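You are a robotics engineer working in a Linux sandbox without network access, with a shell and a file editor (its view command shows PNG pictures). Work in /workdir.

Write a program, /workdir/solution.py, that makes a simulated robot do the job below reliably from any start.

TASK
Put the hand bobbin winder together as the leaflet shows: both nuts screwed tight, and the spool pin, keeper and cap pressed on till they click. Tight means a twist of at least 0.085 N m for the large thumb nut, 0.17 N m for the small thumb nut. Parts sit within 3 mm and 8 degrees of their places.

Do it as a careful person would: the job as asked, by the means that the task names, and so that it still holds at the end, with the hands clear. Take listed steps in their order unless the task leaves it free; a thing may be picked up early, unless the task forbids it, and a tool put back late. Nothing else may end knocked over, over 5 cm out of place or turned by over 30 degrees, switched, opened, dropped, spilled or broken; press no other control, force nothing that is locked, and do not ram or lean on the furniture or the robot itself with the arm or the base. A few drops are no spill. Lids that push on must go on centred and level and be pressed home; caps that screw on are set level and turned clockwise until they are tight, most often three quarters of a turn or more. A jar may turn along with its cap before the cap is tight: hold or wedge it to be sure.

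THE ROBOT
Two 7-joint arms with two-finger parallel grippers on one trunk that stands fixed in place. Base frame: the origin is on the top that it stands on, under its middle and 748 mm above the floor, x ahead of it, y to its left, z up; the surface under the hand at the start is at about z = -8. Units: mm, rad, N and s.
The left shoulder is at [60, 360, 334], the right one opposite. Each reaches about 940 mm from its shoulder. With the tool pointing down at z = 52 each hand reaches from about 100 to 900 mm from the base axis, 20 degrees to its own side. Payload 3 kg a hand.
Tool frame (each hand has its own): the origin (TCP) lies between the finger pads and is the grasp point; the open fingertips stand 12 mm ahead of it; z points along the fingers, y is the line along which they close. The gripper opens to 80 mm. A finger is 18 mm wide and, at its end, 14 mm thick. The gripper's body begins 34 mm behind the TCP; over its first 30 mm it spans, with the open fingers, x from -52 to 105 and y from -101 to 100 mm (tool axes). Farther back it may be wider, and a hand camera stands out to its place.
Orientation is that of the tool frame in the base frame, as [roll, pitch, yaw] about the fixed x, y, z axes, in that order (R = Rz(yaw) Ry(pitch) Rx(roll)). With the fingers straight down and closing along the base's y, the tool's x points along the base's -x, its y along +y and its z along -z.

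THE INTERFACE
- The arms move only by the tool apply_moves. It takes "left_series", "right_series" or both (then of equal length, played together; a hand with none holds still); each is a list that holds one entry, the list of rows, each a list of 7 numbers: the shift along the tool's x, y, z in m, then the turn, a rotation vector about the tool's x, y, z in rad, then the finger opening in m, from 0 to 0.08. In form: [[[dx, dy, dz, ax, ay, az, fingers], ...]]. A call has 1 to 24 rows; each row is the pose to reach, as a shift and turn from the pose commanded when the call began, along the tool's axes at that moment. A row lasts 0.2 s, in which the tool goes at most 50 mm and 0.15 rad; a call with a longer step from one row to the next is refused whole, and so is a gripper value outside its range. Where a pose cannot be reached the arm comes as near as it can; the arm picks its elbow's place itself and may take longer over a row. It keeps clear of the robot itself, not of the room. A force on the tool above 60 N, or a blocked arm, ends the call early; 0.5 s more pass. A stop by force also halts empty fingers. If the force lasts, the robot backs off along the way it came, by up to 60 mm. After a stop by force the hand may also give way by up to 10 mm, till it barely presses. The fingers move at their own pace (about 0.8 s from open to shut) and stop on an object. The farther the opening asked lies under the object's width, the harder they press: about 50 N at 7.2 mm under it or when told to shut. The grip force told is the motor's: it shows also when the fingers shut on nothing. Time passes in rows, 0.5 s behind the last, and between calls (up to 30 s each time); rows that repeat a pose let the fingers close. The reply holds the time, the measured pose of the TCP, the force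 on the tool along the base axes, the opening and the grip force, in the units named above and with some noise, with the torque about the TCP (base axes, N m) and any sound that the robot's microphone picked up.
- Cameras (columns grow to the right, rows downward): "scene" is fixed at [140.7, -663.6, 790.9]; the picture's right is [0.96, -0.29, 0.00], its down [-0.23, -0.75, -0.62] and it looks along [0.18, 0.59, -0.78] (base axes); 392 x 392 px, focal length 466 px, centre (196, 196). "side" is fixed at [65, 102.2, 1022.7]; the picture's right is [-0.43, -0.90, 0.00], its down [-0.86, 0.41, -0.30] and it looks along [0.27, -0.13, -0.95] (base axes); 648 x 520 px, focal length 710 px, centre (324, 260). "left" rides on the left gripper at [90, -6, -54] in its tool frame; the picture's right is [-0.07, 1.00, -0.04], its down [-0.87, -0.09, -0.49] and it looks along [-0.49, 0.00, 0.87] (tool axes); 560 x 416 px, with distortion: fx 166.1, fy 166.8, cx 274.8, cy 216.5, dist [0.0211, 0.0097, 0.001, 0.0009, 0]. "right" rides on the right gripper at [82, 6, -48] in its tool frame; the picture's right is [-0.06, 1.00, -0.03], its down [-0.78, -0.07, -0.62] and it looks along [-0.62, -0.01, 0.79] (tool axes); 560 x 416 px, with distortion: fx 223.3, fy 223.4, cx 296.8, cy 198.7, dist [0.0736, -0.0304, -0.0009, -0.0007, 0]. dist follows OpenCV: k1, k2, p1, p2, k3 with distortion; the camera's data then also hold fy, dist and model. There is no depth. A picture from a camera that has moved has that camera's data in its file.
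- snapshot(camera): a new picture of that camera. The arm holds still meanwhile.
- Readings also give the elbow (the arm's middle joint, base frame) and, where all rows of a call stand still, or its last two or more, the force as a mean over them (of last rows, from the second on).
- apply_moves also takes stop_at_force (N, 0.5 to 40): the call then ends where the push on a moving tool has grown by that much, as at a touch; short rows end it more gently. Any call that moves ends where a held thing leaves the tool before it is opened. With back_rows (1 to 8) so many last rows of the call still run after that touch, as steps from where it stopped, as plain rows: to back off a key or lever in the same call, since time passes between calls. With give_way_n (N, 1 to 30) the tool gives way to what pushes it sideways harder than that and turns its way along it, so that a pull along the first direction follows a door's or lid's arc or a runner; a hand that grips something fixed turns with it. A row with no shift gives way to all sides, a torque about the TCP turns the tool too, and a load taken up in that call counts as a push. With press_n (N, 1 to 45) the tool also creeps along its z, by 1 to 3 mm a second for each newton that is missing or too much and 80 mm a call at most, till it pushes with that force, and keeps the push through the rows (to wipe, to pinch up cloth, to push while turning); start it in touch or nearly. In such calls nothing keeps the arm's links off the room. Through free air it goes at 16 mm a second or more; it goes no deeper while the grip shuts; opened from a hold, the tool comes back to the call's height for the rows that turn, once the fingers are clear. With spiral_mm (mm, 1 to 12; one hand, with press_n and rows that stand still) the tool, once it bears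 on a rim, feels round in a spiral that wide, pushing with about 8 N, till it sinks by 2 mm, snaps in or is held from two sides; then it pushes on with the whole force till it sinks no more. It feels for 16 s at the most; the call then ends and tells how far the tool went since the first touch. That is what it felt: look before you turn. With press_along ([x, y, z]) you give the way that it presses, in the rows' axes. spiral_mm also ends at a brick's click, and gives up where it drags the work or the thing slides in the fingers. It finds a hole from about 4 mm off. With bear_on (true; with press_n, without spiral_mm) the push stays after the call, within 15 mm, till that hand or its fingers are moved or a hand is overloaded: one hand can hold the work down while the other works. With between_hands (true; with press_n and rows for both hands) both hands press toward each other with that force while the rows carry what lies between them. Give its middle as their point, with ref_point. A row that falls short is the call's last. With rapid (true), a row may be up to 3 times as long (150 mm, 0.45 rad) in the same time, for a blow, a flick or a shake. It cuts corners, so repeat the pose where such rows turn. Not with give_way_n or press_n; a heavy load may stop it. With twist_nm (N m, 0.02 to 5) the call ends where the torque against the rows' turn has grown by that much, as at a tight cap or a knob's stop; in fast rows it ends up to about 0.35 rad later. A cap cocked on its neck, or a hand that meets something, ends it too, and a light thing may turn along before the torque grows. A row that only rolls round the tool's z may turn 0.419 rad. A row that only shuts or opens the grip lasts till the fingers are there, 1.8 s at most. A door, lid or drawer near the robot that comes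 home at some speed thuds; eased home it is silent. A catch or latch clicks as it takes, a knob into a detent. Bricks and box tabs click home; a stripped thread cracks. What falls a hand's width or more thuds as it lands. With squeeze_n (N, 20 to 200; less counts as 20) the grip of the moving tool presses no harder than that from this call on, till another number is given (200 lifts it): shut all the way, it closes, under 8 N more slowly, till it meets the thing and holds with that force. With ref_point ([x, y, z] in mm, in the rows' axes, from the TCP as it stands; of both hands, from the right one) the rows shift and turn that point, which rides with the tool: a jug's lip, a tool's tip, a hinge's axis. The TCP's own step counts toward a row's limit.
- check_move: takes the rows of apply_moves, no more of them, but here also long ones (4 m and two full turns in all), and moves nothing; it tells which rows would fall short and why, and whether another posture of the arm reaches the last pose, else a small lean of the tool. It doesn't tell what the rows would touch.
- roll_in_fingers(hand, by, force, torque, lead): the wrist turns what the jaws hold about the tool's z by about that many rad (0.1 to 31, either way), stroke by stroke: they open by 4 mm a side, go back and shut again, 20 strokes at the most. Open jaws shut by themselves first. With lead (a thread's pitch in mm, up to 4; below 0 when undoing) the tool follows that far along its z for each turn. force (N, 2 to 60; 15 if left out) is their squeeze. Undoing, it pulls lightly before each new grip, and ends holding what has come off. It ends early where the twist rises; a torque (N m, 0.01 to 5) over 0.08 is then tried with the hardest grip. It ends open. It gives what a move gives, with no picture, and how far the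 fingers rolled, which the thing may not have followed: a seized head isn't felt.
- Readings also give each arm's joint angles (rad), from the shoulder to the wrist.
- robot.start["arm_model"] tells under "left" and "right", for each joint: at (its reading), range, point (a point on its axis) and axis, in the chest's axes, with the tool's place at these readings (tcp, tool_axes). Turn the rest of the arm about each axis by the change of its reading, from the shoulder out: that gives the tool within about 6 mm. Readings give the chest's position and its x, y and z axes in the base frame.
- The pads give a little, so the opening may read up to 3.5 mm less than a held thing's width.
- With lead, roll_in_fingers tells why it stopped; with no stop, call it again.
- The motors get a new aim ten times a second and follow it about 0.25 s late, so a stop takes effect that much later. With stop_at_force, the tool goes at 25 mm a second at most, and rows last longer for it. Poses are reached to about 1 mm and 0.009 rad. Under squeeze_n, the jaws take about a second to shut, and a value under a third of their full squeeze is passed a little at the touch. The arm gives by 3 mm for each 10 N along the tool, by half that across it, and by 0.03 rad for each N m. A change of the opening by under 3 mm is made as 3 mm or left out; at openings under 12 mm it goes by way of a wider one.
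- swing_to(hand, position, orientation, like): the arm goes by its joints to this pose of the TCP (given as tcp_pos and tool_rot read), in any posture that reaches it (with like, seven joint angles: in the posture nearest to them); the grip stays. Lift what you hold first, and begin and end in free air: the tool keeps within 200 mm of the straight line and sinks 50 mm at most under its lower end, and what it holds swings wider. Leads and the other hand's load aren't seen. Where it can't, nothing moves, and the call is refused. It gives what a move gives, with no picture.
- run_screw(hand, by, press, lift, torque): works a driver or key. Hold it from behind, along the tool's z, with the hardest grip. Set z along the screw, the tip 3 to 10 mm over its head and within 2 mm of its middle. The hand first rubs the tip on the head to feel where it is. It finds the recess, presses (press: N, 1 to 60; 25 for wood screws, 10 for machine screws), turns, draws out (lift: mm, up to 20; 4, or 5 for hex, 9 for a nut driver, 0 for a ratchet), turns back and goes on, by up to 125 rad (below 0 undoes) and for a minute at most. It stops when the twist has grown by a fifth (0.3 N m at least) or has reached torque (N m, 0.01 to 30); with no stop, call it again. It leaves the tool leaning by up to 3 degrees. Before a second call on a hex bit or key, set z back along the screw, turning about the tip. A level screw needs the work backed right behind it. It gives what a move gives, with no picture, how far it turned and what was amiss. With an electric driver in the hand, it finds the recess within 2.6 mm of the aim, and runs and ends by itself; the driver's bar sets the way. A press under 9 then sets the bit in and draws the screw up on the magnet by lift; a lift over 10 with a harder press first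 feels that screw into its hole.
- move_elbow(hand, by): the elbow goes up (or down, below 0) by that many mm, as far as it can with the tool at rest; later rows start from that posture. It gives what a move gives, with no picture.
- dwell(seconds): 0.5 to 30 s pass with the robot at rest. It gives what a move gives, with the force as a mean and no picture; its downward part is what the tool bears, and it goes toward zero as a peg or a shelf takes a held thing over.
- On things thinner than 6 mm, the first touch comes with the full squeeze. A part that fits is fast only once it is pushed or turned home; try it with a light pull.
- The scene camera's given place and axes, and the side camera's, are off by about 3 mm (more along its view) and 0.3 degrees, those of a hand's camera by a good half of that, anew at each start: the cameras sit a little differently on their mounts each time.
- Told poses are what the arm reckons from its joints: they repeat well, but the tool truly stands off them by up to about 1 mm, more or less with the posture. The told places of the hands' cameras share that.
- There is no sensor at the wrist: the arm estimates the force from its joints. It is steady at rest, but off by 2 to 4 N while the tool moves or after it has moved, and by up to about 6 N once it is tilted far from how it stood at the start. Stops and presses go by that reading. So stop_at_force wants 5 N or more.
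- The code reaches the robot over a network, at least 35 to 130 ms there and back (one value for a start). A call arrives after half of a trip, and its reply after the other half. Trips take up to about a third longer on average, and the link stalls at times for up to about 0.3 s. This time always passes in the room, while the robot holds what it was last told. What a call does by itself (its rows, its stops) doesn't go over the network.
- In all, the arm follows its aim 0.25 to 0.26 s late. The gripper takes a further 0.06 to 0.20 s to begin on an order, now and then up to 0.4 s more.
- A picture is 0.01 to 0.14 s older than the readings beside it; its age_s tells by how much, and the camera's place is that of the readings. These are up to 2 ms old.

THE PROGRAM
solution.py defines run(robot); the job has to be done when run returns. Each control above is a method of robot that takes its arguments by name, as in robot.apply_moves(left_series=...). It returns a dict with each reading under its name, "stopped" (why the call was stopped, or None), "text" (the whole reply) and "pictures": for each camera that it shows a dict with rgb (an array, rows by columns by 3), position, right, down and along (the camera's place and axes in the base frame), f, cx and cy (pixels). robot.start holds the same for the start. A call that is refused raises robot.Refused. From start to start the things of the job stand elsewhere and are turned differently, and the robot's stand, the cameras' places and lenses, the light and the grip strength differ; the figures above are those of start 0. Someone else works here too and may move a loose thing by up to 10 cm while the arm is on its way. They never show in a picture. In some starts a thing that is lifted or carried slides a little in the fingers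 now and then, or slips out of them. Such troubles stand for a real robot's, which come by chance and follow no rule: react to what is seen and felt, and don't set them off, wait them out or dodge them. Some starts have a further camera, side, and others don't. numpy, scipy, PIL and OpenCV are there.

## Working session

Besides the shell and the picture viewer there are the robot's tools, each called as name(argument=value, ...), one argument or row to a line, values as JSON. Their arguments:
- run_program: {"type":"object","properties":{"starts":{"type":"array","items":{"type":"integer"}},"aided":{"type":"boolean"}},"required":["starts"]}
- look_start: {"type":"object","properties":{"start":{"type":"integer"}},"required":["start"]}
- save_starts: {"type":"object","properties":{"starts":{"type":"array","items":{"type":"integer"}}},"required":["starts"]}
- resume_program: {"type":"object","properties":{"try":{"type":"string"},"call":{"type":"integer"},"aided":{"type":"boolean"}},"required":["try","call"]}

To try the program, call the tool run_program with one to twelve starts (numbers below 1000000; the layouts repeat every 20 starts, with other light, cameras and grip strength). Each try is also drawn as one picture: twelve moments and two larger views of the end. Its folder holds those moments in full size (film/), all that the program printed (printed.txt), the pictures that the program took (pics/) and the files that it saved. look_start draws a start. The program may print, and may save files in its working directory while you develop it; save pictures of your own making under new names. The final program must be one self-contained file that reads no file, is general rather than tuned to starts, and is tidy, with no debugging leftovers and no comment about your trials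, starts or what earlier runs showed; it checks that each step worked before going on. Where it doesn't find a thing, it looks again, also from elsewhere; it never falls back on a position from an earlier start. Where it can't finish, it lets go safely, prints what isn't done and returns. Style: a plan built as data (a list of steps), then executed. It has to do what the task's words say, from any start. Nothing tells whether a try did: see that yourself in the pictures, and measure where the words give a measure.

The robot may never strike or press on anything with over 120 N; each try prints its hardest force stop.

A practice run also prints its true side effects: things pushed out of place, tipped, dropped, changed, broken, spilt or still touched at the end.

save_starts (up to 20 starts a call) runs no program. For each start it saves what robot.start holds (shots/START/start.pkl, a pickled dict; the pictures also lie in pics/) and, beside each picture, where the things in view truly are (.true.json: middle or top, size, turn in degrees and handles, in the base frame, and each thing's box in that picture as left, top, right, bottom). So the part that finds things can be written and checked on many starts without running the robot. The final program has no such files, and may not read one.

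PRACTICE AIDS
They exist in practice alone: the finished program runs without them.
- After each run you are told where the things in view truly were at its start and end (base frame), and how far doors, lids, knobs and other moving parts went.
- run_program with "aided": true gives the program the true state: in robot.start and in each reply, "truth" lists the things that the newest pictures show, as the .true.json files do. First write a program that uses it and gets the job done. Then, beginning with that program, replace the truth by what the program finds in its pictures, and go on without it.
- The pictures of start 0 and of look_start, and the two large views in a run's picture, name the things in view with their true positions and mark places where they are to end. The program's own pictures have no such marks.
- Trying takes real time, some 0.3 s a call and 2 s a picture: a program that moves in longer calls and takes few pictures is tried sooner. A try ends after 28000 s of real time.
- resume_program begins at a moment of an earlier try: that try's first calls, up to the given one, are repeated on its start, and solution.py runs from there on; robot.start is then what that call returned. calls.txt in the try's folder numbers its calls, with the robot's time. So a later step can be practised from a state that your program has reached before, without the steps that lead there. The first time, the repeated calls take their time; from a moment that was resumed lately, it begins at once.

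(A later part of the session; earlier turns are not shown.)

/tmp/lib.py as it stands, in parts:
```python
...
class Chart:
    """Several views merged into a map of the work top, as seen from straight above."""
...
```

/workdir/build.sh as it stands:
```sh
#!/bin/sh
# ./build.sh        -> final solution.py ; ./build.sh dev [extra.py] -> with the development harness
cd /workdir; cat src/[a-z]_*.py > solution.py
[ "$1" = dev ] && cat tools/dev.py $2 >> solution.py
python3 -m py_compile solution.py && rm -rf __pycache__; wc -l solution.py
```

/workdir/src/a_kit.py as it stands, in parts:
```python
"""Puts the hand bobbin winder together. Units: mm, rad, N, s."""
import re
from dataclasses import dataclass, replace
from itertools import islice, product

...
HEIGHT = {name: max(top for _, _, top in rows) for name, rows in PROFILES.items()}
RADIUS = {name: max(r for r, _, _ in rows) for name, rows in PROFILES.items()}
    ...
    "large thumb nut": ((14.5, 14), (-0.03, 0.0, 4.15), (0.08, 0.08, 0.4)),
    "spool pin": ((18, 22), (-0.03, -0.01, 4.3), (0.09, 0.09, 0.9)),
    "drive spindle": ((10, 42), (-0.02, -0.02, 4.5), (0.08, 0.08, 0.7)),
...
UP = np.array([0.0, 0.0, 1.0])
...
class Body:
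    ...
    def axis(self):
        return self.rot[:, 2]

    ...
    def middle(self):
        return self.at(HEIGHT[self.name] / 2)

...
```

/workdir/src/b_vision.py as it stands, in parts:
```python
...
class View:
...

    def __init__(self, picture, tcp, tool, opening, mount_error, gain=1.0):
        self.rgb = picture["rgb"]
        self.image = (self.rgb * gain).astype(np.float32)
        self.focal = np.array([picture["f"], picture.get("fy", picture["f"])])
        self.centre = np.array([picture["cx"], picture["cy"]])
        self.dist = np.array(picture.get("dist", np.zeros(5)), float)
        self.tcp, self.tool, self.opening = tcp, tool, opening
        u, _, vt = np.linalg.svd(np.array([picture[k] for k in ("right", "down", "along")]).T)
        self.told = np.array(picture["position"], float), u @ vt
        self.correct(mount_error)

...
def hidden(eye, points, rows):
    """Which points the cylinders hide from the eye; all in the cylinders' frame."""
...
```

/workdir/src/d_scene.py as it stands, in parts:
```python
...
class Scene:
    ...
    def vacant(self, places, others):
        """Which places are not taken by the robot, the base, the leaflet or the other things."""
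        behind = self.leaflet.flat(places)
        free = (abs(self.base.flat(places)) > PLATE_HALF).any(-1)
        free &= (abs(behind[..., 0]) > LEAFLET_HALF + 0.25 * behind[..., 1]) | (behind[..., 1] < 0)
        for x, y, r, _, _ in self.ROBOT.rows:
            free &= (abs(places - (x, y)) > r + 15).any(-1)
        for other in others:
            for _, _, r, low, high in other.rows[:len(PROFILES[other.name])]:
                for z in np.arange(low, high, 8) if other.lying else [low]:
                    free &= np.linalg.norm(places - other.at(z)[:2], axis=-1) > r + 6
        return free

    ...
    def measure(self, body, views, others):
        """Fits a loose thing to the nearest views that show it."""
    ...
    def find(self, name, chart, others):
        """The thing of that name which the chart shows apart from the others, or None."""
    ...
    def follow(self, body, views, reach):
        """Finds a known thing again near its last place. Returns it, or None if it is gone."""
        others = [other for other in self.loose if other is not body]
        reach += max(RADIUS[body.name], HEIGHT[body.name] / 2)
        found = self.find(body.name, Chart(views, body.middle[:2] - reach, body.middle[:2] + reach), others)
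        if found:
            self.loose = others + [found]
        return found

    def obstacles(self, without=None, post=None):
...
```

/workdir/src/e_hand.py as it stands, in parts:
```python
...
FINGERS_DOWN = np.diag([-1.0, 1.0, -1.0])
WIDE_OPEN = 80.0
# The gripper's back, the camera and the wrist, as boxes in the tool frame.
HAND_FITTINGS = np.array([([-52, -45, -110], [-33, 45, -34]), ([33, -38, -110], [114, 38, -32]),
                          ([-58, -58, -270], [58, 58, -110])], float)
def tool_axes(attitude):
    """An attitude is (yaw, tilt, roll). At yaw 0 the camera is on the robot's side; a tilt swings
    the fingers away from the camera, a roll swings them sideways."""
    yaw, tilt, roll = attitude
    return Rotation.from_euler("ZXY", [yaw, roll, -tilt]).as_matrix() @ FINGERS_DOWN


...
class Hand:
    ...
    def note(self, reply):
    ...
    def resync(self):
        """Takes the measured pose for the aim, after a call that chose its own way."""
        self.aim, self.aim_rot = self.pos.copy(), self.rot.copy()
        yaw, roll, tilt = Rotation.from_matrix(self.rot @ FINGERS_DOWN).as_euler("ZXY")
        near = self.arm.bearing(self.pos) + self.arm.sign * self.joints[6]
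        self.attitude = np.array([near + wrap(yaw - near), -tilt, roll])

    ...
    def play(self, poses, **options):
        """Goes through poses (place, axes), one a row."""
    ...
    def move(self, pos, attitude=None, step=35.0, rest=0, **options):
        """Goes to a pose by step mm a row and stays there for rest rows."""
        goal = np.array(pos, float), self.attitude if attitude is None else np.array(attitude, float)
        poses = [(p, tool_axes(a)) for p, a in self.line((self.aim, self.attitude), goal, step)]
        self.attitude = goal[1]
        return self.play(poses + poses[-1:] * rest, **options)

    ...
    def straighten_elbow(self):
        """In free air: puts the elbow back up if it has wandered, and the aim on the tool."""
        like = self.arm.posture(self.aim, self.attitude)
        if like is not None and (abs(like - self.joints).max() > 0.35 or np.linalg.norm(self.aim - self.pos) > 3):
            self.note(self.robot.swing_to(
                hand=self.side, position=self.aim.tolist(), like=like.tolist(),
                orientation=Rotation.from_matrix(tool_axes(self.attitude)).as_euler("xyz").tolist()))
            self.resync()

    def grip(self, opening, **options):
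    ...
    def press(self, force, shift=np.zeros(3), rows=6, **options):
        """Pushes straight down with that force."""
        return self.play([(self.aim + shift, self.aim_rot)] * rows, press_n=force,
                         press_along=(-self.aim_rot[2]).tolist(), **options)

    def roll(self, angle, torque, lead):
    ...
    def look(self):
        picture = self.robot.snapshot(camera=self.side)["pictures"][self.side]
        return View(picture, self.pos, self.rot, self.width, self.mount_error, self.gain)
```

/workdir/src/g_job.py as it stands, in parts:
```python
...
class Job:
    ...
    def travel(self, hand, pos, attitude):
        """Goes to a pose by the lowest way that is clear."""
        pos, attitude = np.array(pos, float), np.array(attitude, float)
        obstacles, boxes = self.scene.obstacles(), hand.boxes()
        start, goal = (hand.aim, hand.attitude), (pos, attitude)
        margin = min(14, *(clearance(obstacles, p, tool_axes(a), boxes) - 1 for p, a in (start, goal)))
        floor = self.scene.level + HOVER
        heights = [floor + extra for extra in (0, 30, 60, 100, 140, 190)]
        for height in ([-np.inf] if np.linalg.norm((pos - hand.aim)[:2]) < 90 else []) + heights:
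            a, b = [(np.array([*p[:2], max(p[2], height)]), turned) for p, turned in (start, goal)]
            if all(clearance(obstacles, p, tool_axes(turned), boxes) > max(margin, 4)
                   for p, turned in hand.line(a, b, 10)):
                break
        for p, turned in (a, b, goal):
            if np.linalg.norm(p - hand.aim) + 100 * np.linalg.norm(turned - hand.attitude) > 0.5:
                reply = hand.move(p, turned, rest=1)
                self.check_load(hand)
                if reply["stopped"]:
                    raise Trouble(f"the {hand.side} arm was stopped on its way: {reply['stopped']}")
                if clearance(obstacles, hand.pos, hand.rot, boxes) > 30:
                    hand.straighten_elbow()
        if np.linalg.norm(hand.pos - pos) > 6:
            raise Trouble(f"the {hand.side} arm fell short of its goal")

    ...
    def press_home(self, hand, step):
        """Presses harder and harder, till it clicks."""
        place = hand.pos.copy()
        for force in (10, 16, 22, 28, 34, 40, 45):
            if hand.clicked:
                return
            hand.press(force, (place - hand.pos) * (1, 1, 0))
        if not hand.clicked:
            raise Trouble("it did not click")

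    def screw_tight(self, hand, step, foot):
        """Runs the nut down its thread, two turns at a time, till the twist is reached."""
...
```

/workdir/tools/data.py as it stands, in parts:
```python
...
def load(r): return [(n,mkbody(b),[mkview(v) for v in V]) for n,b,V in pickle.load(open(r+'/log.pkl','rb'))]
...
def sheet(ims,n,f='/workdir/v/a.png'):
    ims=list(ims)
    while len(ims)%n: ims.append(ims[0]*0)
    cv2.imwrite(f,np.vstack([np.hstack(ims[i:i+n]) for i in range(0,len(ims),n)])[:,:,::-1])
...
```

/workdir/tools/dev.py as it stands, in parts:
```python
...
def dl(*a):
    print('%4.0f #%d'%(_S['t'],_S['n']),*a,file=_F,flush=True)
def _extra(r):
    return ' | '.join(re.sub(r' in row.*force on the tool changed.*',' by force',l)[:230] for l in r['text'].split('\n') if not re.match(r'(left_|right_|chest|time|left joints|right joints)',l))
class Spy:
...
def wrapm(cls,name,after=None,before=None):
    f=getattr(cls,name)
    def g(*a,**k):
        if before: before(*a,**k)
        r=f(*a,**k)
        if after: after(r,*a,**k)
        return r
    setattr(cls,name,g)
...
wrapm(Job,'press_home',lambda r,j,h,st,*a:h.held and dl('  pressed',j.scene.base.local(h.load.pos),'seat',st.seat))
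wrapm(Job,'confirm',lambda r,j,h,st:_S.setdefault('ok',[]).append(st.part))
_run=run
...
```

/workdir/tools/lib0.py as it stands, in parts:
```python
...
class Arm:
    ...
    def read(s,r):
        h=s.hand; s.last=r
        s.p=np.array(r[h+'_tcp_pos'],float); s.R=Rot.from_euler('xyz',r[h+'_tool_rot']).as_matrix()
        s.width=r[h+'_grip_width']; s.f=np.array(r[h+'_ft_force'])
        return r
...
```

View /workdir/v/a.png

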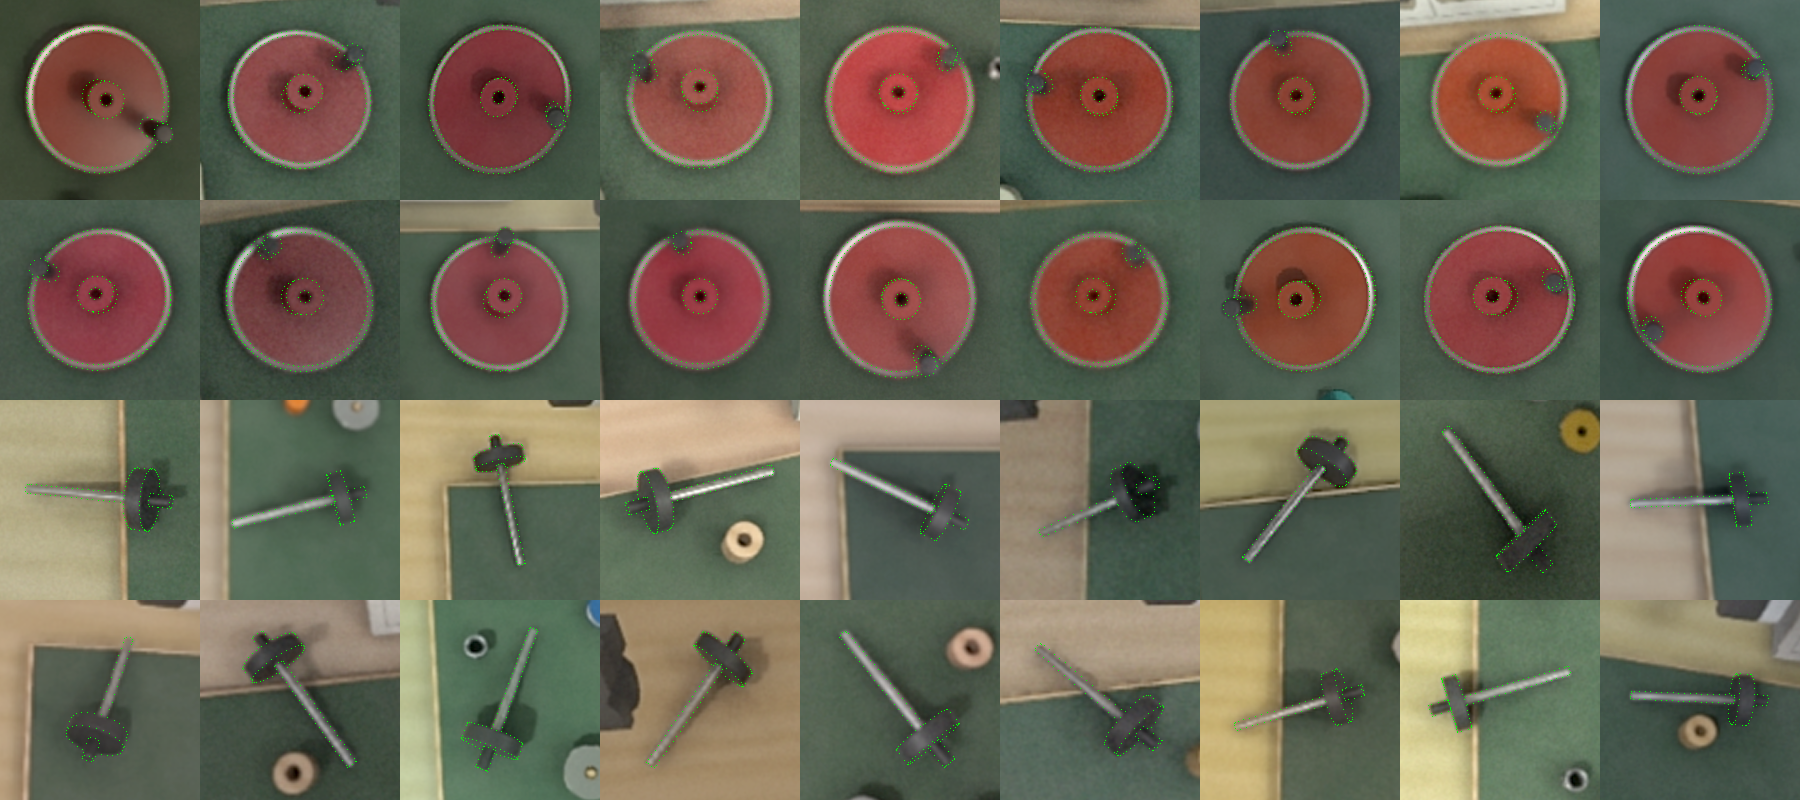

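```bash
cd /workdir && echo $PYTHONPATH; cat > py <<'E'
#!/bin/sh
# run a script from stdin with tools/data.py preloaded
export OMP_NUM_THREADS=1 PYTHONPATH=$PYTHONPATH:/workdir/tools PYTHONDONTWRITEBYTECODE=1
f=$(mktemp /tmp/sXXXX.py); (echo "from data import *"; cat) > $f; cd /workdir; python3 $f "$@"; rm $f
E
chmod +x py
sed -i "s/'image':None}/'image':None,'gain':v.image.mean((0,1))\/np.maximum(v.rgb.mean((0,1)),1e-6)}/" tools/dev.py
sed -i "s/d\['opening'\],np.zeros(6))/d['opening'],np.zeros(6),d.get('gain',1.0))/" tools/data.py
./py <<'E'
L=load('/workdir/runs/011_start25')
n,b,V=L[61]
print(n,b.pos,b.axis)
ims=[v.rgb[::-1,::-1] for v in V]+[L[63][2][0].rgb[::-1,::-1]]
sheet(ims,2)
for v in V: print(v.tcp,v.pos)
E
```

```text
follow spool pin [502.77 277.45  28.19] [ 0.23 -0.95 -0.2 ]
[506.7 260.5 140.3] [491.09 343.08 188.79]
[520.7 202.6  65.1] [505.49 285.38 113.99]
[506.3 261.   64.9] [491.09 343.18 113.59]
```

View /workdir/v/a.png

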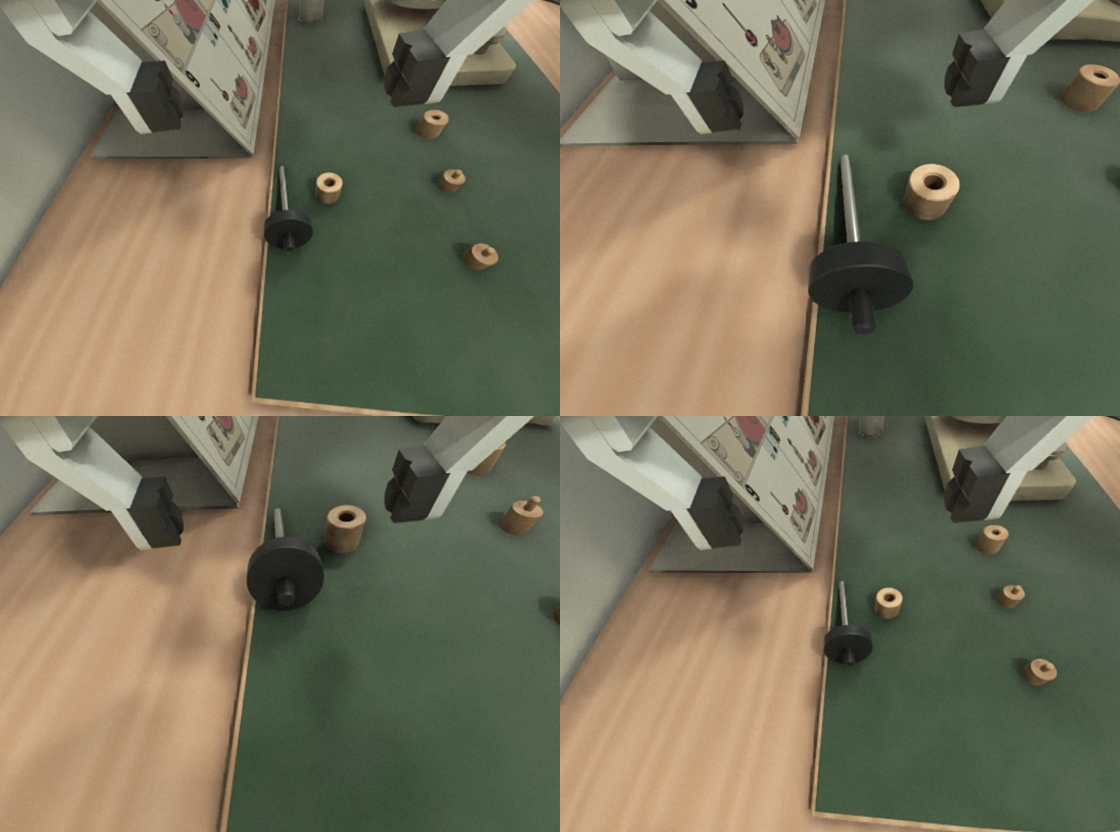

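```bash
cd /workdir && sed -i "s/chest|time|left joints/chest|time|head pan|left joints/" tools/dev.py; grep -v "^  *File\|^    " runs/011_start28/dev.txt | grep -v "w [0-9.]* head pan, tilt: \[[^]]*\]$" | cut -c1-200 | tail -16; echo; grep -v "^    " runs/011_start22/dev.txt | grep -v "apply_moves.*w [0-9.]* head pan, tilt: \[[^]]*\]$"| cut -c1-200 | tail -22; grep -h "sight_load" runs/011_start2[28]/dev.txt | cut -c1-160; tail -5 runs/011_start28/calls.txt
```

```text
 532 #238   stance left [ 361.95 -346.72   16.25] [-1.95  0.    0.  ] cost 2.4
 542 #243     apply_moves left {'squeeze_n': 200.0} [362.2, -346.6, 16.6] F [0.8, -1.9, 1.1] M 0.38 w 13.1 
 542 #243   held [-0.2  -0.   15.29] tilt -0.000
 542 #244   fit 29 sight_load bobbin keeper d [-0.91  0.32 -0.03] w [-1.22 -2.83 -0.  ] q 0.93 TRUE-est [-0.1  1.7  0.7] tilt 0
 550 #251   fit 30 aim_at_post base d [ 0.16 -0.36 -0.6 ] w [ 0.   0.  -0.1] q 0.91 s 0.9841
 550 #251   fit 31 sight_load bobbin keeper d [-0.18  0.32 -0.35] w [-0.48 -3.77 -0.29] q 0.66 TRUE-est [-0.3  0.5  0.5] tilt 0
 550 #251   fit 32 aim_at_post drive spindle d [0.25 0.21 0.38] w [-0.2   0.23  0.  ] q 0.90 TRUE-est [-0.   0.2  1. ] tilt 0
 559 #255     apply_moves left  [289.2, 7.6, 95.1] F [-0.3, -2.8, 1.7] M 0.17 w 14.5 stopped by force
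 559 #255   lowered [ 0.19 -0.5  80.63] rest 78.8 [-1.18  0.   -0.  ]
 561 #256     apply_moves left {'press_n': 10} [289.1, 7.1, 94.9] F [-0.2, -1.5, 10.8] M 0.15 w 14.5 
 562 #257     apply_moves left {'press_n': 16} [289.5, 7.1, 94.8] F [-1.7, -1.8, 15.9] M 0.15 w 14.5 
 564 #258     apply_moves left {'press_n': 22} [289.3, 7.3, 93.5] F [-2.7, 0.6, 22.3] M 0.18 w 14.5 heard: snap
 564 #258   pressed [-11.56 -24.37  78.57] seat 77.8
 571 #262 Traceback (most recent call last):
<run_path>.Trouble: the left arm fell short of its goal


 810 #401     roll_in_fingers right  [323.8, 117.5, 85.4] F [0.4, -1.8, -0.7] M -0.23 w 36.3 fingers rolled: 12.566 | strokes: 5
 865 #404     roll_in_fingers right  [323.8, 116.8, 82.5] F [1.8, -1.9, -0.3] M -0.15 w 36.3 fingers rolled: 12.566 | strokes: 5
 914 #407     roll_in_fingers right  [324.0, 117.1, 81.4] F [0.9, -1.0, -0.6] M -0.15 w 36.9 fingers rolled: 6.37 | strokes: 5 | stopped: the twist at the wrist rose to the torque asked for
 919 #413   fit 57 confirm base d [-0.24  0.04  0.15] w [0.   0.   0.36] q 0.96 s 0.9505
 919 #413   fit 58 confirm small thumb nut d [-0.03  0.26  0.29] w [0. 0. 0.] q 0.82 TRUE-est [ 0.1 -0.4  0.1] tilt 0
 919 #413 STEP spool pin
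 927 #420   follow 59 spool pin [298.42 397.11  18.03] [  9.98 -28.61  34.58] ax [0. 0. 1.] q 0.47 TRUE-est [ -9.4  28.5 -34.6] tilt 102
 930 #421 Traceback (most recent call last):
  File "solution.py", line 1357, in run
  File "solution.py", line 1295, in run
  File "solution.py", line 1325, in g
  File "solution.py", line 1238, in carry_out
  File "solution.py", line 1105, in fetch
  File "solution.py", line 1325, in g
  File "solution.py", line 1069, in approach
  File "solution.py", line 954, in travel
  File "solution.py", line 751, in straighten_elbow
  File "solution.py", line 1313, in g
Refused: it found no way there; nothing moved

 130 #75   fit 4 sight_load crank wheel d [-0.03  0.32 -0.5 ] w [ 0.28  0.12 -0.62] q 0.80 TRUE-est [-0.3  0.2  2.9] tilt 0
 138 #82   fit 6 sight_load crank wheel d [ 5.14  0.49 -2.76] w [-2.01  0.33  0.51] q 0.44 TRUE-est [0.1 4.4 0.4] tilt 0
 194 #116   fit 10 sight_load large thumb nut d [ 0.47 -0.36 -0.64] w [-2.14  1.49  0.02] q 0.67 TRUE-est [-0.7 -1.  -0.1] tilt 0
 202 #123   fit 12 sight_load large thumb nut d [-4.77  0.31  2.01] w [ 0.13  0.96 -0.04] q 0.74 TRUE-est [0.2 4.  2.7] tilt 0
 442 #171   fit 16 sight_load drive spindle d [ 0.16  0.2  -0.45] w [-1.02 -1.77 -0.05] q 0.73 TRUE-est [ 0.7 -0.1  0.2] tilt 1
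 450 #178   fit 18 sight_load drive spindle d [-0.37  0.13 -0.23] w [-1.06 -1.26  0.03] q 0.71 TRUE-est [0.4 0.1 0.8] tilt 1
 493 #207   fit 22 sight_load long-arm bobbin d [-0.59 -0.05  0.35] w [ 0.31 -0.    0.  ] q 0.83 TRUE-est [-0.2 -0.5  0.2] tilt 0
 504 #215   fit 24 sight_load long-arm bobbin d [-0.76  0.27  0.43] w [-0.91  0.31  0.02] q 0.73 TRUE-est [-0.6 -0.6 -0.1] tilt 0
 550 #247   fit 29 sight_load bobbin keeper d [-0.11  0.43 -0.42] w [ 0.39 -3.49  0.  ] q 1.00 TRUE-est [0.4 0.2 0.9] tilt 0
 560 #255   fit 31 sight_load bobbin keeper d [ 0.06  0.29 -0.02] w [-0.46  0.02 -0.  ] q 0.84 TRUE-est [-0.7 -0.1  1.2] tilt 0
 596 #283   fit 36 sight_load tension disc d [ 0.09 -0.41 -0.49] w [-0.48 -1.7   0.08] q 0.76 TRUE-est [ 0.3 -1.3 -1. ] tilt 0
 603 #290   fit 38 sight_load tension disc d [-0.47 -1.    0.19] w [-1.49 -2.04  0.23] q 0.63 TRUE-est [ 0.9 -0.1  0.3] tilt 0
 642 #318   fit 42 sight_load tension disc d [ 0.41 -0.47 -0.12] w [-0.45 -1.31  0.08] q 0.76 TRUE-est [-0.1 -1.7 -0.7] tilt 0
 652 #326   fit 44 sight_load tension disc d [-0.   -0.35  0.27] w [-1.1  -1.81  0.16] q 0.75 TRUE-est [ 0.4 -0.3 -0.1] tilt 0
 693 #352   fit 48 sight_load tension spring d [-2.19  1.4   1.34] w [ 0.4   5.26 -0.45] q 0.65 TRUE-est [-0.6 -3.7  3.2] tilt 0
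 705 #360   fit 50 sight_load tension spring d [-2.13  0.1   1.15] w [ 0.75 11.27 -0.09] q 0.72 TRUE-est [ 0.8 -3.1  3.3] tilt 0
 738 #382   fit 54 sight_load small thumb nut d [-1.66  0.21  0.17] w [ 0.89 -2.39 -0.01] q 1.00 TRUE-est [-0.9 -1.8  0.4] tilt 0
 748 #389   fit 56 sight_load small thumb nut d [-2.6   0.21  0.5 ] w [-0.03 -2.09 -0.02] q 0.94 TRUE-est [ 0.7 -2.2  0.7] tilt 0
 140 #78   fit 4 sight_load crank wheel d [ 1.67 -0.5  -1.51] w [ 2.85  0.21 -0.31] q 0.51 TRUE-est [0.5 2.4 2. ] tilt 0
 150 #86   fit 6 sight_load crank wheel d [-0.19  0.   -0.2 ] w [-0.02  0.1   2.45] q 0.69 TRUE-est [0.2 0.2 3.1] tilt 0
 187 #111   fit 10 sight_load large thumb nut d [-0.48 -0.08 -0.33] w [ 0.65 -2.31  0.23] q 0.68 TRUE-est [-1.  -0.7  1. ] tilt 0
 196 #118   fit 12 sight_load large thumb nut d [-3.1  -0.06  0.94] w [-0.19  0.39 -0.06] q 0.89 TRUE-est [ 0.3 -3.1  3.2] tilt 0
 417 #164   fit 16 sight_load drive spindle d [ 0.62  0.27 -0.77] w [-0.42 -0.94  0.  ] q 0.72 TRUE-est [-0.2  0.1  0.5] tilt 0
 430 #174   fit 18 sight_load drive spindle d [ 0.04  0.22 -0.48] w [ 0.12  3.35 -0.  ] q 0.74 TRUE-est [-0.5  0.9  0.9] tilt 0
 474 #202   fit 22 sight_load long-arm bobbin d [0.21 0.09 0.  ] w [ 0.42 -0.25  0.01] q 0.81 TRUE-est [ 0.2  0.4 -1.3] tilt 0
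 486 #210   fit 24 sight_load long-arm bobbin d [-0.37  0.06  0.4 ] w [ 0.08 -0.65  0.02] q 0.82 TRUE-est [ 0.4 -0.1 -0.2] tilt 0
 542 #244   fit 29 sight_load bobbin keeper d [-0.91  0.32 -0.03] w [-1.22 -2.83 -0.  ] q 0.93 TRUE-est [-0.1  1.7  0.7] tilt 0
 550 #251   fit 31 sight_load bobbin keeper d [-0.18  0.32 -0.35] w [-0.48 -3.77 -0.29] q 0.66 TRUE-est [-0.3  0.5  0.5] tilt 0
258 564.2 s apply_moves
259 566.6 s apply_moves
260 567.8 s apply_moves
261 569.6 s apply_moves
262 570.9 s apply_moves
```

```bash
cd /workdir && python3 - <<'E'
import re
def sub(f,a,b,n=1):
    s=open(f).read(); assert s.count(a)>=1,(f,a); open(f,'w').write(s.replace(a,b,n))
sub('src/b_vision.py','''mount_error, gain=1.0):''','''mount_error, gain=1.0, load=None):''')
sub('src/b_vision.py','''self.tcp, self.tool, self.opening = tcp, tool, opening''','''self.tcp, self.tool, self.opening, self.load = tcp, tool, opening, load''')
sub('src/b_vision.py','''    for other in others:
        seen &= ~hidden(other''','''    for other in [*others, view.load] if view.load and view.load.name != body.name else others:
        seen &= ~hidden(other''')
sub('src/e_hand.py','''self.mount_error, self.gain)''','''self.mount_error, self.gain, self.held and self.load)''')
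sub('src/e_hand.py','''        if like is not None and (abs(like - self.joints).max() > 0.35 or np.linalg.norm(self.aim - self.pos) > 3):
            self.note(self.robot.swing_to(
                hand=self.side, position=self.aim.tolist(), like=like.tolist(),
                orientation=Rotation.from_matrix(tool_axes(self.attitude)).as_euler("xyz").tolist()))
            self.resync()
''','''        if like is not None and abs(like - self.joints).max() > 0.35:
            with suppress(self.robot.Refused):
                self.note(self.robot.swing_to(
                    hand=self.side, position=self.aim.tolist(), like=like.tolist(),
                    orientation=Rotation.from_matrix(tool_axes(self.attitude)).as_euler("xyz").tolist()))
                self.resync()
''')
sub('src/e_hand.py','''"""In free air: puts the elbow back up if it has wandered, and the aim on the tool."""''','''"""In free air: puts the elbow back up if it has wandered."""''')
sub('src/a_kit.py','import re\n','import re\nfrom contextlib import suppress\n')
sub('src/e_hand.py','''        """Pushes straight down with that force."""
        return self.play([(self.aim + shift, self.aim_rot)] * rows, press_n=force,
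                         press_along=(-self.aim_rot[2]).tolist(), **options)
''','''        """Pushes straight down with that force. The arm gives, so the aim ends under the tool."""
        reply = self.play([(self.aim + shift, self.aim_rot)] * rows, press_n=force,
                          press_along=(-self.aim_rot[2]).tolist(), **options)
        self.aim = self.pos - UP * ARM_GIVE * reply[self.side + "_ft_force"][2]

    def ease_off(self):
        self.move(self.pos, step=3, rest=1)
''')
sub('src/e_hand.py','WIDE_OPEN = 80.0\n','WIDE_OPEN = 80.0\nARM_GIVE = 0.3  # mm for each newton\n')
sub('src/g_job.py','''            if hand.clicked:
                return
            hand.press(force, (place - hand.pos) * (1, 1, 0))
''','''            if not hand.clicked:
                hand.press(force, (place - hand.pos) * (1, 1, 0))
        hand.ease_off()
''')
sub('src/g_job.py','''        obstacles, boxes = self.scene.obstacles(), hand.boxes()
        start, goal''','''        if np.linalg.norm(hand.aim - hand.pos) > 2:
            hand.resync()
        obstacles, boxes = self.scene.obstacles(), hand.boxes()
        start, goal''')
sub('src/d_scene.py','''        reach += max(RADIUS[body.name], HEIGHT[body.name] / 2)
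        found = self.find(body.name, Chart(views, body.middle[:2] - reach, body.middle[:2] + reach), others)
        if found:
            self.loose = others + [found]
        return found
''','''        found, share = self.measure(body, views, others)
        if share < 0.55 or body.name == "crank wheel":
            reach += max(RADIUS[body.name], HEIGHT[body.name] / 2)
            found = self.find(body.name, Chart(views, body.middle[:2] - reach, body.middle[:2] + reach), others)
        self.loose = others + [found] * bool(found)
        return found
''')
sub('src/a_kit.py','(-0.03, -0.01, 4.3), (0.09, 0.09, 0.9)','(-0.03, -0.01, 4.1), (0.1, 0.1, 1.2)')
sub('tools/dev.py',"""wrapm(Job,'confirm'""","""def _inhand(r,h):
    T=[t for t in _S['truth'] if h.held is not None and t['name']==h.held.name]
    if T:
        t=min(T,key=lambda t:np.linalg.norm(t['centre']-h.load.middle)); dl('  INHAND true-kin (tool)',((t['centre']-h.load.middle)@h.rot).round(1),'tilt',t['tilt'],'kin %.0f'%np.degrees(np.arccos(h.load.axis[2])))
wrapm(Hand,'look',_inhand)
wrapm(Hand,'play',lambda r,h,*a,**k: np.linalg.norm(h.aim-h.pos)>2.5 and dl('    off aim',h.side,h.pos-h.aim,h.pos,h.attitude,h.joints))
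wrapm(Job,'confirm'""")
E
cat > /tmp/x.py <<'E'
PLAN=PLAN[-3:]
E
./build.sh dev /tmp/x.py; python3 -c "
import pickle,json
print(json.load(open('/workdir/shots/0/pics/'+sorted(__import__('os').listdir('/workdir/shots/0/pics'))[2]))) " | cut -c1-900
```

```text
1379 solution.py
{'time_s': 0.0, 'things': [{'name': 'crank wheel', 'centre': [407.0, -228.0, 18.0], 'size': [102.0, 102.0, 34.0], 'yaw': -138.0, 'tilt': 0, 'foot_top_z': [1.0, 35.0], 'box': [-77, 12, 71, 128]}, {'name': 'drive spindle', 'centre': [514.0, 28.0, 32.0], 'size': [24.0, 24.0, 61.0], 'yaw': 117.0, 'tilt': 0, 'foot_top_z': [1.0, 62.0], 'box': [207, 146, 223, 161]}, {'name': 'long-arm bobbin', 'centre': [312.0, 328.0, 6.0], 'size': [23.0, 23.0, 10.0], 'yaw': -178.0, 'tilt': 0, 'foot_top_z': [1.0, 11.0]}, {'name': 'tension disc', 'centre': [390.0, 201.0, 14.0], 'size': [32.0, 32.0, 5.0], 'yaw': -95.0, 'tilt': 0, 'foot_top_z': [12.0, 17.0], 'box': [303, 34, 326, 67]}, {'name': 'tension disc', 'centre': [398.0, 266.0, 14.0], 'size': [32.0, 32.0, 5.0], 'yaw': -110.0, 'tilt': 0, 'foot_top_z': [12.0, 17.0], 'box': [347, 36, 371, 69]}, {'name': 'tension spring', 'centre': [372.0, -394.0, 8.0], 'size':
```

run_program(
  starts=[21,22,25,28,30,33],
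  aided=true,
)

```text
start 21: the program crashed; ended at 203 s after 114 calls; force stops 0; side effects: handwinder pin is still touched; picture: runs/012_start21/film.png
truly, at the start (base frame, mm): crank wheel middle [388.0, -160.0, 22.0], turned -123.0 degrees; drive spindle middle [441.0, -33.0, 36.0], turned 71.0 degrees; long-arm bobbin middle [291.0, -308.0, 10.0], turned -60.0 degrees; tension disc middle [308.0, 297.0, 19.0], turned 102.0 degrees; tension disc middle [305.0, 362.0, 19.0], turned -69.0 degrees; tension spring middle [429.0, 345.0, 13.0], turned 110.0 degrees; large spool middle [427.0, 208.0, 34.0], turned 139.0 degrees; large thumb nut middle [306.0, -142.0, 12.0], turned -10.0 degrees; bobbin keeper middle [496.0, -317.0, 3.0], turned 2.0 degrees; small thumb nut middle [416.0, 403.0, 12.0], turned -81.0 degrees; spool pin middle [332.0, 470.0, 13.0], turned 82.0 degrees; spool cap middle [346.0, -308.0, 13.0], turned -11.0 degrees; bobbin winder leaflet middle [580.0, 117.0, 128.0], turned -88.0 degrees
truly, at the end (base frame, mm): crank wheel middle [388.0, -160.0, 22.0], turned -123.0 degrees; drive spindle middle [441.0, -33.0, 36.0], turned 71.0 degrees; long-arm bobbin middle [291.0, -308.0, 10.0], turned -60.0 degrees; tension disc middle [308.0, 297.0, 19.0], turned 102.0 degrees; tension disc middle [305.0, 362.0, 19.0], turned -69.0 degrees; tension spring middle [429.0, 345.0, 13.0], turned 110.0 degrees; large spool middle [427.0, 208.0, 34.0], turned 139.0 degrees; large thumb nut middle [306.0, -142.0, 12.0], turned -10.0 degrees; bobbin keeper middle [496.0, -317.0, 3.0], turned 2.0 degrees; small thumb nut middle [416.0, 403.0, 12.0], turned -81.0 degrees; spool pin middle [315.0, 134.0, 76.0], turned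 94.0 degrees; spool cap middle [346.0, -308.0, 13.0], turned -11.0 degrees; winder base middle [287.0, 54.0, 41.0], turned -89.0 degrees; project board middle [318.0, 56.0, 9.0], turned -88.0 degrees; bobbin winder leaflet middle [580.0, 117.0, 128.0], turned -88.0 degrees
EXC Trouble('it does not go down on its post')
confirmed 0 real 296 cpu 15
Traceback (most recent call last):
  File "solution.py", line 1378, in run
    pickle.dump([(n,b.__dict__,[{**v.__dict__,'image':None,'gain':v.image.mean((0,1))/np.maximum(v.rgb.mean((0,1)),1e-6)} for v in V]) for n,b,V in LOG],open('log.pkl','wb'))
    ~~~~~~~~~~~^^^^^^^^^^^^^^^^^^^^^^^^^^^^^^^^^^^^^^^^^^^^^^^^^^^^^^^^^^^^^^^^^^^^^^^^^^^^^^^^^^^^^^^^^^^^^^^^^^^^^^^^^^^^^^^^^^^^^^^^^^^^^^^^^^^^^^^^^^^^^^^^^^^^^^^^^^^^^^^
_pickle.PicklingError: Can't pickle <class '<run_path>.Body'>: import of module '<run_path>' failed

start 22: the program crashed; ended at 277 s after 172 calls; force stops 0; side effects: handwinder spool was dropped, not set down; picture: runs/012_start22/film.png
truly, at the start (base frame, mm): crank wheel middle [474.0, -138.0, 23.0], turned -55.0 degrees; drive spindle middle [492.0, -25.0, 37.0], turned -103.0 degrees; long-arm bobbin middle [486.0, 387.0, 11.0], turned -70.0 degrees; tension disc middle [378.0, 292.0, 19.0], turned -72.0 degrees; tension disc middle [374.0, 358.0, 19.0], turned 99.0 degrees; tension spring middle [531.0, -349.0, 13.0], turned -40.0 degrees; large spool middle [494.0, 267.0, 35.0], turned -94.0 degrees; large thumb nut middle [376.0, -320.0, 12.0], turned -124.0 degrees; bobbin keeper middle [378.0, 401.0, 13.0], turned -17.0 degrees; small thumb nut middle [529.0, -262.0, 12.0], turned -28.0 degrees; spool pin middle [299.0, 397.0, 18.0], turned 124.0 degrees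; spool cap middle [460.0, -294.0, 14.0], turned 40.0 degrees; bobbin winder leaflet middle [667.0, 80.0, 129.0], turned -86.0 degrees; winder base middle [362.0, 43.0, 42.0], turned -86.0 degrees; project board middle [395.0, 46.0, 10.0], turned -86.0 degrees
truly, at the end (base frame, mm): crank wheel middle [474.0, -138.0, 23.0], turned -55.0 degrees; drive spindle middle [492.0, -25.0, 37.0], turned -103.0 degrees; long-arm bobbin middle [486.0, 387.0, 11.0], turned -70.0 degrees; tension disc middle [378.0, 292.0, 19.0], turned -72.0 degrees; tension disc middle [374.0, 358.0, 19.0], turned 99.0 degrees; tension spring middle [531.0, -349.0, 13.0], turned -40.0 degrees; large spool middle [491.0, 264.0, 35.0], turned -100.0 degrees; large thumb nut middle [376.0, -320.0, 12.0], turned -124.0 degrees; bobbin keeper middle [378.0, 401.0, 13.0], turned -17.0 degrees; small thumb nut middle [529.0, -262.0, 12.0], turned -28.0 degrees; spool pin middle [388.0, 125.0, 74.0], turned -97.0 degrees; spool cap middle [460.0, -294.0, 14.0], turned 40.0 degrees; bobbin winder leaflet middle [667.0, 80.0, 129.0], turned -86.0 degrees; project board middle [395.0, 46.0, 10.0], turned -86.0 degrees; winder base middle [362.0, 43.0, 42.0], turned -86.0 degrees
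EXC Trouble('the left arm was stopped on its way: stopped in row 4 (left hand): the held thing left the tool; the commanded pose is now the measured one')
confirmed 1 real 350 cpu 19
Traceback (most recent call last):
  File "solution.py", line 1378, in run
    pickle.dump([(n,b.__dict__,[{**v.__dict__,'image':None,'gain':v.image.mean((0,1))/np.maximum(v.rgb.mean((0,1)),1e-6)} for v in V]) for n,b,V in LOG],open('log.pkl','wb'))
    ~~~~~~~~~~~^^^^^^^^^^^^^^^^^^^^^^^^^^^^^^^^^^^^^^^^^^^^^^^^^^^^^^^^^^^^^^^^^^^^^^^^^^^^^^^^^^^^^^^^^^^^^^^^^^^^^^^^^^^^^^^^^^^^^^^^^^^^^^^^^^^^^^^^^^^^^^^^^^^^^^^^^^^^^^^
_pickle.PicklingError: Can't pickle <class '<run_path>.Body'>: import of module '<run_path>' failed

start 25: the program crashed; ended at 323 s after 199 calls; force stops 0; side effects: none; picture: runs/012_start25/film.png
truly, at the start (base frame, mm): crank wheel middle [514.0, -248.0, 23.0], turned 72.0 degrees; drive spindle middle [514.0, 28.0, 37.0], turned 4.0 degrees; long-arm bobbin middle [451.0, 322.0, 10.0], turned -14.0 degrees; tension disc middle [377.0, 187.0, 19.0], turned -67.0 degrees; tension disc middle [369.0, 256.0, 19.0], turned 96.0 degrees; tension spring middle [359.0, 324.0, 13.0], turned 150.0 degrees; large spool middle [529.0, -132.0, 35.0], turned -174.0 degrees; large thumb nut middle [349.0, -423.0, 12.0], turned -43.0 degrees; bobbin keeper middle [549.0, -411.0, 12.0], turned 124.0 degrees; small thumb nut middle [384.0, -269.0, 12.0], turned -22.0 degrees; spool pin middle [513.0, 231.0, 18.0], turned -99.0 degrees; spool cap middle [446.0, -429.0, 13.0], turned -95.0 degrees; bobbin winder leaflet middle [679.0, -35.0, 128.0], turned -84.0 degrees; project board middle [406.0, -67.0, 9.0], turned -84.0 degrees; winder base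 middle [372.0, -70.0, 43.0], turned -84.0 degrees
truly, at the end (base frame, mm): crank wheel middle [514.0, -248.0, 23.0], turned 72.0 degrees; drive spindle middle [514.0, 28.0, 37.0], turned 4.0 degrees; long-arm bobbin middle [451.0, 322.0, 10.0], turned -14.0 degrees; tension disc middle [377.0, 187.0, 19.0], turned -67.0 degrees; tension disc middle [369.0, 256.0, 19.0], turned 96.0 degrees; tension spring middle [359.0, 324.0, 13.0], turned 150.0 degrees; large spool middle [395.0, 15.0, 80.0], turned -141.0 degrees; large thumb nut middle [349.0, -423.0, 12.0], turned -43.0 degrees; bobbin keeper middle [549.0, -411.0, 12.0], turned 124.0 degrees; small thumb nut middle [384.0, -269.0, 12.0], turned -22.0 degrees; spool pin middle [395.0, 16.0, 75.0], turned 113.0 degrees; spool cap middle [395.0, 15.0, 119.0], turned -37.0 degrees
truly, parts that move: door lever turns from 0 (shut) to 40 (open) degrees: -0 at the start, -0 to -0 on the way, -0 at the end
confirmed 3 real 478 cpu 16
Traceback (most recent call last):
  File "solution.py", line 1378, in run
    pickle.dump([(n,b.__dict__,[{**v.__dict__,'image':None,'gain':v.image.mean((0,1))/np.maximum(v.rgb.mean((0,1)),1e-6)} for v in V]) for n,b,V in LOG],open('log.pkl','wb'))
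    ~~~~~~~~~~~^^^^^^^^^^^^^^^^^^^^^^^^^^^^^^^^^^^^^^^^^^^^^^^^^^^^^^^^^^^^^^^^^^^^^^^^^^^^^^^^^^^^^^^^^^^^^^^^^^^^^^^^^^^^^^^^^^^^^^^^^^^^^^^^^^^^^^^^^^^^^^^^^^^^^^^^^^^^^^^
_pickle.PicklingError: Can't pickle <class '<run_path>.Body'>: import of module '<run_path>' failed

start 28: the program crashed; ended at 317 s after 177 calls; force stops 0; side effects: handwinder spool is still touched; picture: runs/012_start28/film.png
truly, at the start (base frame, mm): crank wheel middle [446.0, -227.0, 20.0], turned 21.0 degrees; drive spindle middle [413.0, -36.0, 34.0], turned -62.0 degrees; long-arm bobbin middle [421.0, -364.0, 7.0], turned 26.0 degrees; tension disc middle [321.0, 256.0, 16.0], turned -95.0 degrees; tension disc middle [314.0, 324.0, 16.0], turned -98.0 degrees; tension spring middle [261.0, 361.0, 10.0], turned -101.0 degrees; large spool middle [444.0, 201.0, 32.0], turned 71.0 degrees; large thumb nut middle [322.0, -376.0, 9.0], turned -20.0 degrees; bobbin keeper middle [362.0, -346.0, 9.0], turned 38.0 degrees; small thumb nut middle [268.0, 263.0, 9.0], turned -140.0 degrees; spool pin middle [462.0, 369.0, 8.0], turned 71.0 degrees; spool cap middle [309.0, -157.0, 10.0], turned -57.0 degrees; bobbin winder leaflet middle [620.0, 30.0, 125.0], turned -84.0 degrees; project board middle [347.0, 2.0, 6.0], turned -84.0 degrees; winder base middle [313.0, -2.0, 40.0], turned -84.0 degrees
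truly, at the end (base frame, mm): crank wheel middle [446.0, -227.0, 20.0], turned 21.0 degrees; drive spindle middle [413.0, -36.0, 34.0], turned -62.0 degrees; long-arm bobbin middle [421.0, -364.0, 7.0], turned 26.0 degrees; tension disc middle [321.0, 256.0, 16.0], turned -95.0 degrees; tension disc middle [314.0, 324.0, 16.0], turned -98.0 degrees; tension spring middle [261.0, 361.0, 10.0], turned -101.0 degrees; large spool middle [339.0, 84.0, 77.0], turned 26.0 degrees; large thumb nut middle [322.0, -376.0, 9.0], turned -20.0 degrees; bobbin keeper middle [362.0, -346.0, 9.0], turned 38.0 degrees; small thumb nut middle [268.0, 263.0, 9.0], turned -140.0 degrees; spool pin middle [339.0, 84.0, 72.0], turned 124.0 degrees; spool cap middle [309.0, -157.0, 10.0], turned -57.0 degrees; winder base middle [313.0, -3.0, 40.0], turned -84.0 degrees; project board middle [347.0, 2.0, 6.0], turned -84.0 degrees; bobbin winder leaflet middle [620.0, 30.0, 125.0], turned -84.0 degrees
truly, parts that move: door lever turns from 0 (shut) to 40 (open) degrees: -0 at the start, -0 to -0 on the way, -0 at the end
EXC Trouble('it does not go down on its post')
confirmed 1 real 493 cpu 21
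Traceback (most recent call last):
  File "solution.py", line 1378, in run
    pickle.dump([(n,b.__dict__,[{**v.__dict__,'image':None,'gain':v.image.mean((0,1))/np.maximum(v.rgb.mean((0,1)),1e-6)} for v in V]) for n,b,V in LOG],open('log.pkl','wb'))
    ~~~~~~~~~~~^^^^^^^^^^^^^^^^^^^^^^^^^^^^^^^^^^^^^^^^^^^^^^^^^^^^^^^^^^^^^^^^^^^^^^^^^^^^^^^^^^^^^^^^^^^^^^^^^^^^^^^^^^^^^^^^^^^^^^^^^^^^^^^^^^^^^^^^^^^^^^^^^^^^^^^^^^^^^^^
_pickle.PicklingError: Can't pickle <class '<run_path>.Body'>: import of module '<run_path>' failed

start 30: the program crashed; ended at 192 s after 111 calls; force stops 0; side effects: handwinder pin is still touched; picture: runs/012_start30/film.png
truly, at the start (base frame, mm): crank wheel middle [428.0, -258.0, 18.0], turned -70.0 degrees; drive spindle middle [502.0, 132.0, 32.0], turned 60.0 degrees; long-arm bobbin middle [307.0, 242.0, 5.0], turned -109.0 degrees; tension disc middle [368.0, 196.0, 14.0], turned -75.0 degrees; tension disc middle [363.0, 262.0, 14.0], turned -92.0 degrees; tension spring middle [512.0, 225.0, 8.0], turned -18.0 degrees; large spool middle [467.0, 14.0, 30.0], turned 50.0 degrees; large thumb nut middle [535.0, -255.0, 7.0], turned -171.0 degrees; bobbin keeper middle [327.0, -261.0, 7.0], turned -94.0 degrees; small thumb nut middle [482.0, -383.0, 7.0], turned 10.0 degrees; spool pin middle [414.0, 368.0, 9.0], turned 98.0 degrees; spool cap middle [547.0, -390.0, 8.0], turned -91.0 degrees; bobbin winder leaflet middle [662.0, -28.0, 123.0], turned -85.0 degrees; project board middle [388.0, -50.0, 4.0], turned -85.0 degrees; winder base middle [355.0, -53.0, 37.0], turned -85.0 degrees
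truly, at the end (base frame, mm): crank wheel middle [429.0, -258.0, 18.0], turned -70.0 degrees; drive spindle middle [502.0, 132.0, 32.0], turned 60.0 degrees; long-arm bobbin middle [307.0, 242.0, 5.0], turned -109.0 degrees; tension disc middle [368.0, 196.0, 14.0], turned -75.0 degrees; tension disc middle [363.0, 262.0, 14.0], turned -92.0 degrees; tension spring middle [512.0, 225.0, 8.0], turned -18.0 degrees; large spool middle [467.0, 14.0, 30.0], turned 50.0 degrees; large thumb nut middle [535.0, -255.0, 7.0], turned -171.0 degrees; bobbin keeper middle [327.0, -261.0, 7.0], turned -94.0 degrees; small thumb nut middle [482.0, -383.0, 7.0], turned 10.0 degrees; spool pin middle [381.0, 30.0, 77.0], turned 106.0 degrees; spool cap middle [547.0, -390.0, 8.0], turned -91.0 degrees; winder base middle [355.0, -53.0, 37.0], turned -85.0 degrees; project board middle [388.0, -50.0, 4.0], turned -85.0 degrees; bobbin winder leaflet middle [662.0, -28.0, 123.0], turned -85.0 degrees; door lever middle [733.0, 862.0, 271.0], turned to -0.0 degrees (shut 0.0, open 40.0)
truly, parts that move: door lever turns from 0 (shut) to 40 (open) degrees: -0 at the start, -0 to -0 on the way, -0 at the end
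EXC Trouble('it does not go down on its post')
confirmed 0 real 257 cpu 14
Traceback (most recent call last):
  File "solution.py", line 1378, in run
    pickle.dump([(n,b.__dict__,[{**v.__dict__,'image':None,'gain':v.image.mean((0,1))/np.maximum(v.rgb.mean((0,1)),1e-6)} for v in V]) for n,b,V in LOG],open('log.pkl','wb'))
    ~~~~~~~~~~~^^^^^^^^^^^^^^^^^^^^^^^^^^^^^^^^^^^^^^^^^^^^^^^^^^^^^^^^^^^^^^^^^^^^^^^^^^^^^^^^^^^^^^^^^^^^^^^^^^^^^^^^^^^^^^^^^^^^^^^^^^^^^^^^^^^^^^^^^^^^^^^^^^^^^^^^^^^^^^^
_pickle.PicklingError: Can't pickle <class '<run_path>.Body'>: import of module '<run_path>' failed

start 33: the program crashed; ended at 336 s after 206 calls; force stops 0; side effects: none; picture: runs/012_start33/film.png
truly, at the start (base frame, mm): crank wheel middle [487.0, -124.0, 22.0], turned 0.0 degrees; drive spindle middle [443.0, 152.0, 36.0], turned -2.0 degrees; long-arm bobbin middle [480.0, 369.0, 10.0], turned -72.0 degrees; tension disc middle [380.0, 318.0, 19.0], turned -84.0 degrees; tension disc middle [377.0, 384.0, 19.0], turned -84.0 degrees; tension spring middle [456.0, 453.0, 12.0], turned 100.0 degrees; large spool middle [500.0, 184.0, 34.0], turned -43.0 degrees; large thumb nut middle [316.0, -298.0, 11.0], turned 24.0 degrees; bobbin keeper middle [414.0, -283.0, 12.0], turned -9.0 degrees; small thumb nut middle [493.0, -314.0, 11.0], turned 162.0 degrees; spool pin middle [425.0, 433.0, 17.0], turned -22.0 degrees; spool cap middle [500.0, -272.0, 13.0], turned -68.0 degrees; bobbin winder leaflet middle [666.0, 76.0, 128.0], turned -88.0 degrees; project board middle [391.0, 69.0, 9.0], turned -87.0 degrees; winder base middle [358.0, 68.0, 42.0], turned -87.0 degrees
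truly, at the end (base frame, mm): crank wheel middle [487.0, -124.0, 22.0], turned 0.0 degrees; drive spindle middle [443.0, 152.0, 36.0], turned -2.0 degrees; long-arm bobbin middle [480.0, 369.0, 10.0], turned -72.0 degrees; tension disc middle [380.0, 318.0, 19.0], turned -84.0 degrees; tension disc middle [377.0, 384.0, 19.0], turned -84.0 degrees; tension spring middle [456.0, 453.0, 12.0], turned 100.0 degrees; large spool middle [387.0, 149.0, 78.0], turned -77.0 degrees; large thumb nut middle [316.0, -298.0, 11.0], turned 24.0 degrees; bobbin keeper middle [414.0, -283.0, 12.0], turned -9.0 degrees; small thumb nut middle [494.0, -314.0, 11.0], turned 162.0 degrees; spool pin middle [387.0, 150.0, 73.0], turned 118.0 degrees; spool cap middle [386.0, 150.0, 116.0], turned -22.0 degrees; laundry tub middle [631.0, -826.0, 28.0], turned -83.0 degrees
confirmed 3 real 465 cpu 16
Traceback (most recent call last):
  File "solution.py", line 1378, in run
    pickle.dump([(n,b.__dict__,[{**v.__dict__,'image':None,'gain':v.image.mean((0,1))/np.maximum(v.rgb.mean((0,1)),1e-6)} for v in V]) for n,b,V in LOG],open('log.pkl','wb'))
    ~~~~~~~~~~~^^^^^^^^^^^^^^^^^^^^^^^^^^^^^^^^^^^^^^^^^^^^^^^^^^^^^^^^^^^^^^^^^^^^^^^^^^^^^^^^^^^^^^^^^^^^^^^^^^^^^^^^^^^^^^^^^^^^^^^^^^^^^^^^^^^^^^^^^^^^^^^^^^^^^^^^^^^^^^^
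_pickle.PicklingError: Can't pickle <class '<run_path>.Body'>: import of module '<run_path>' failed
```

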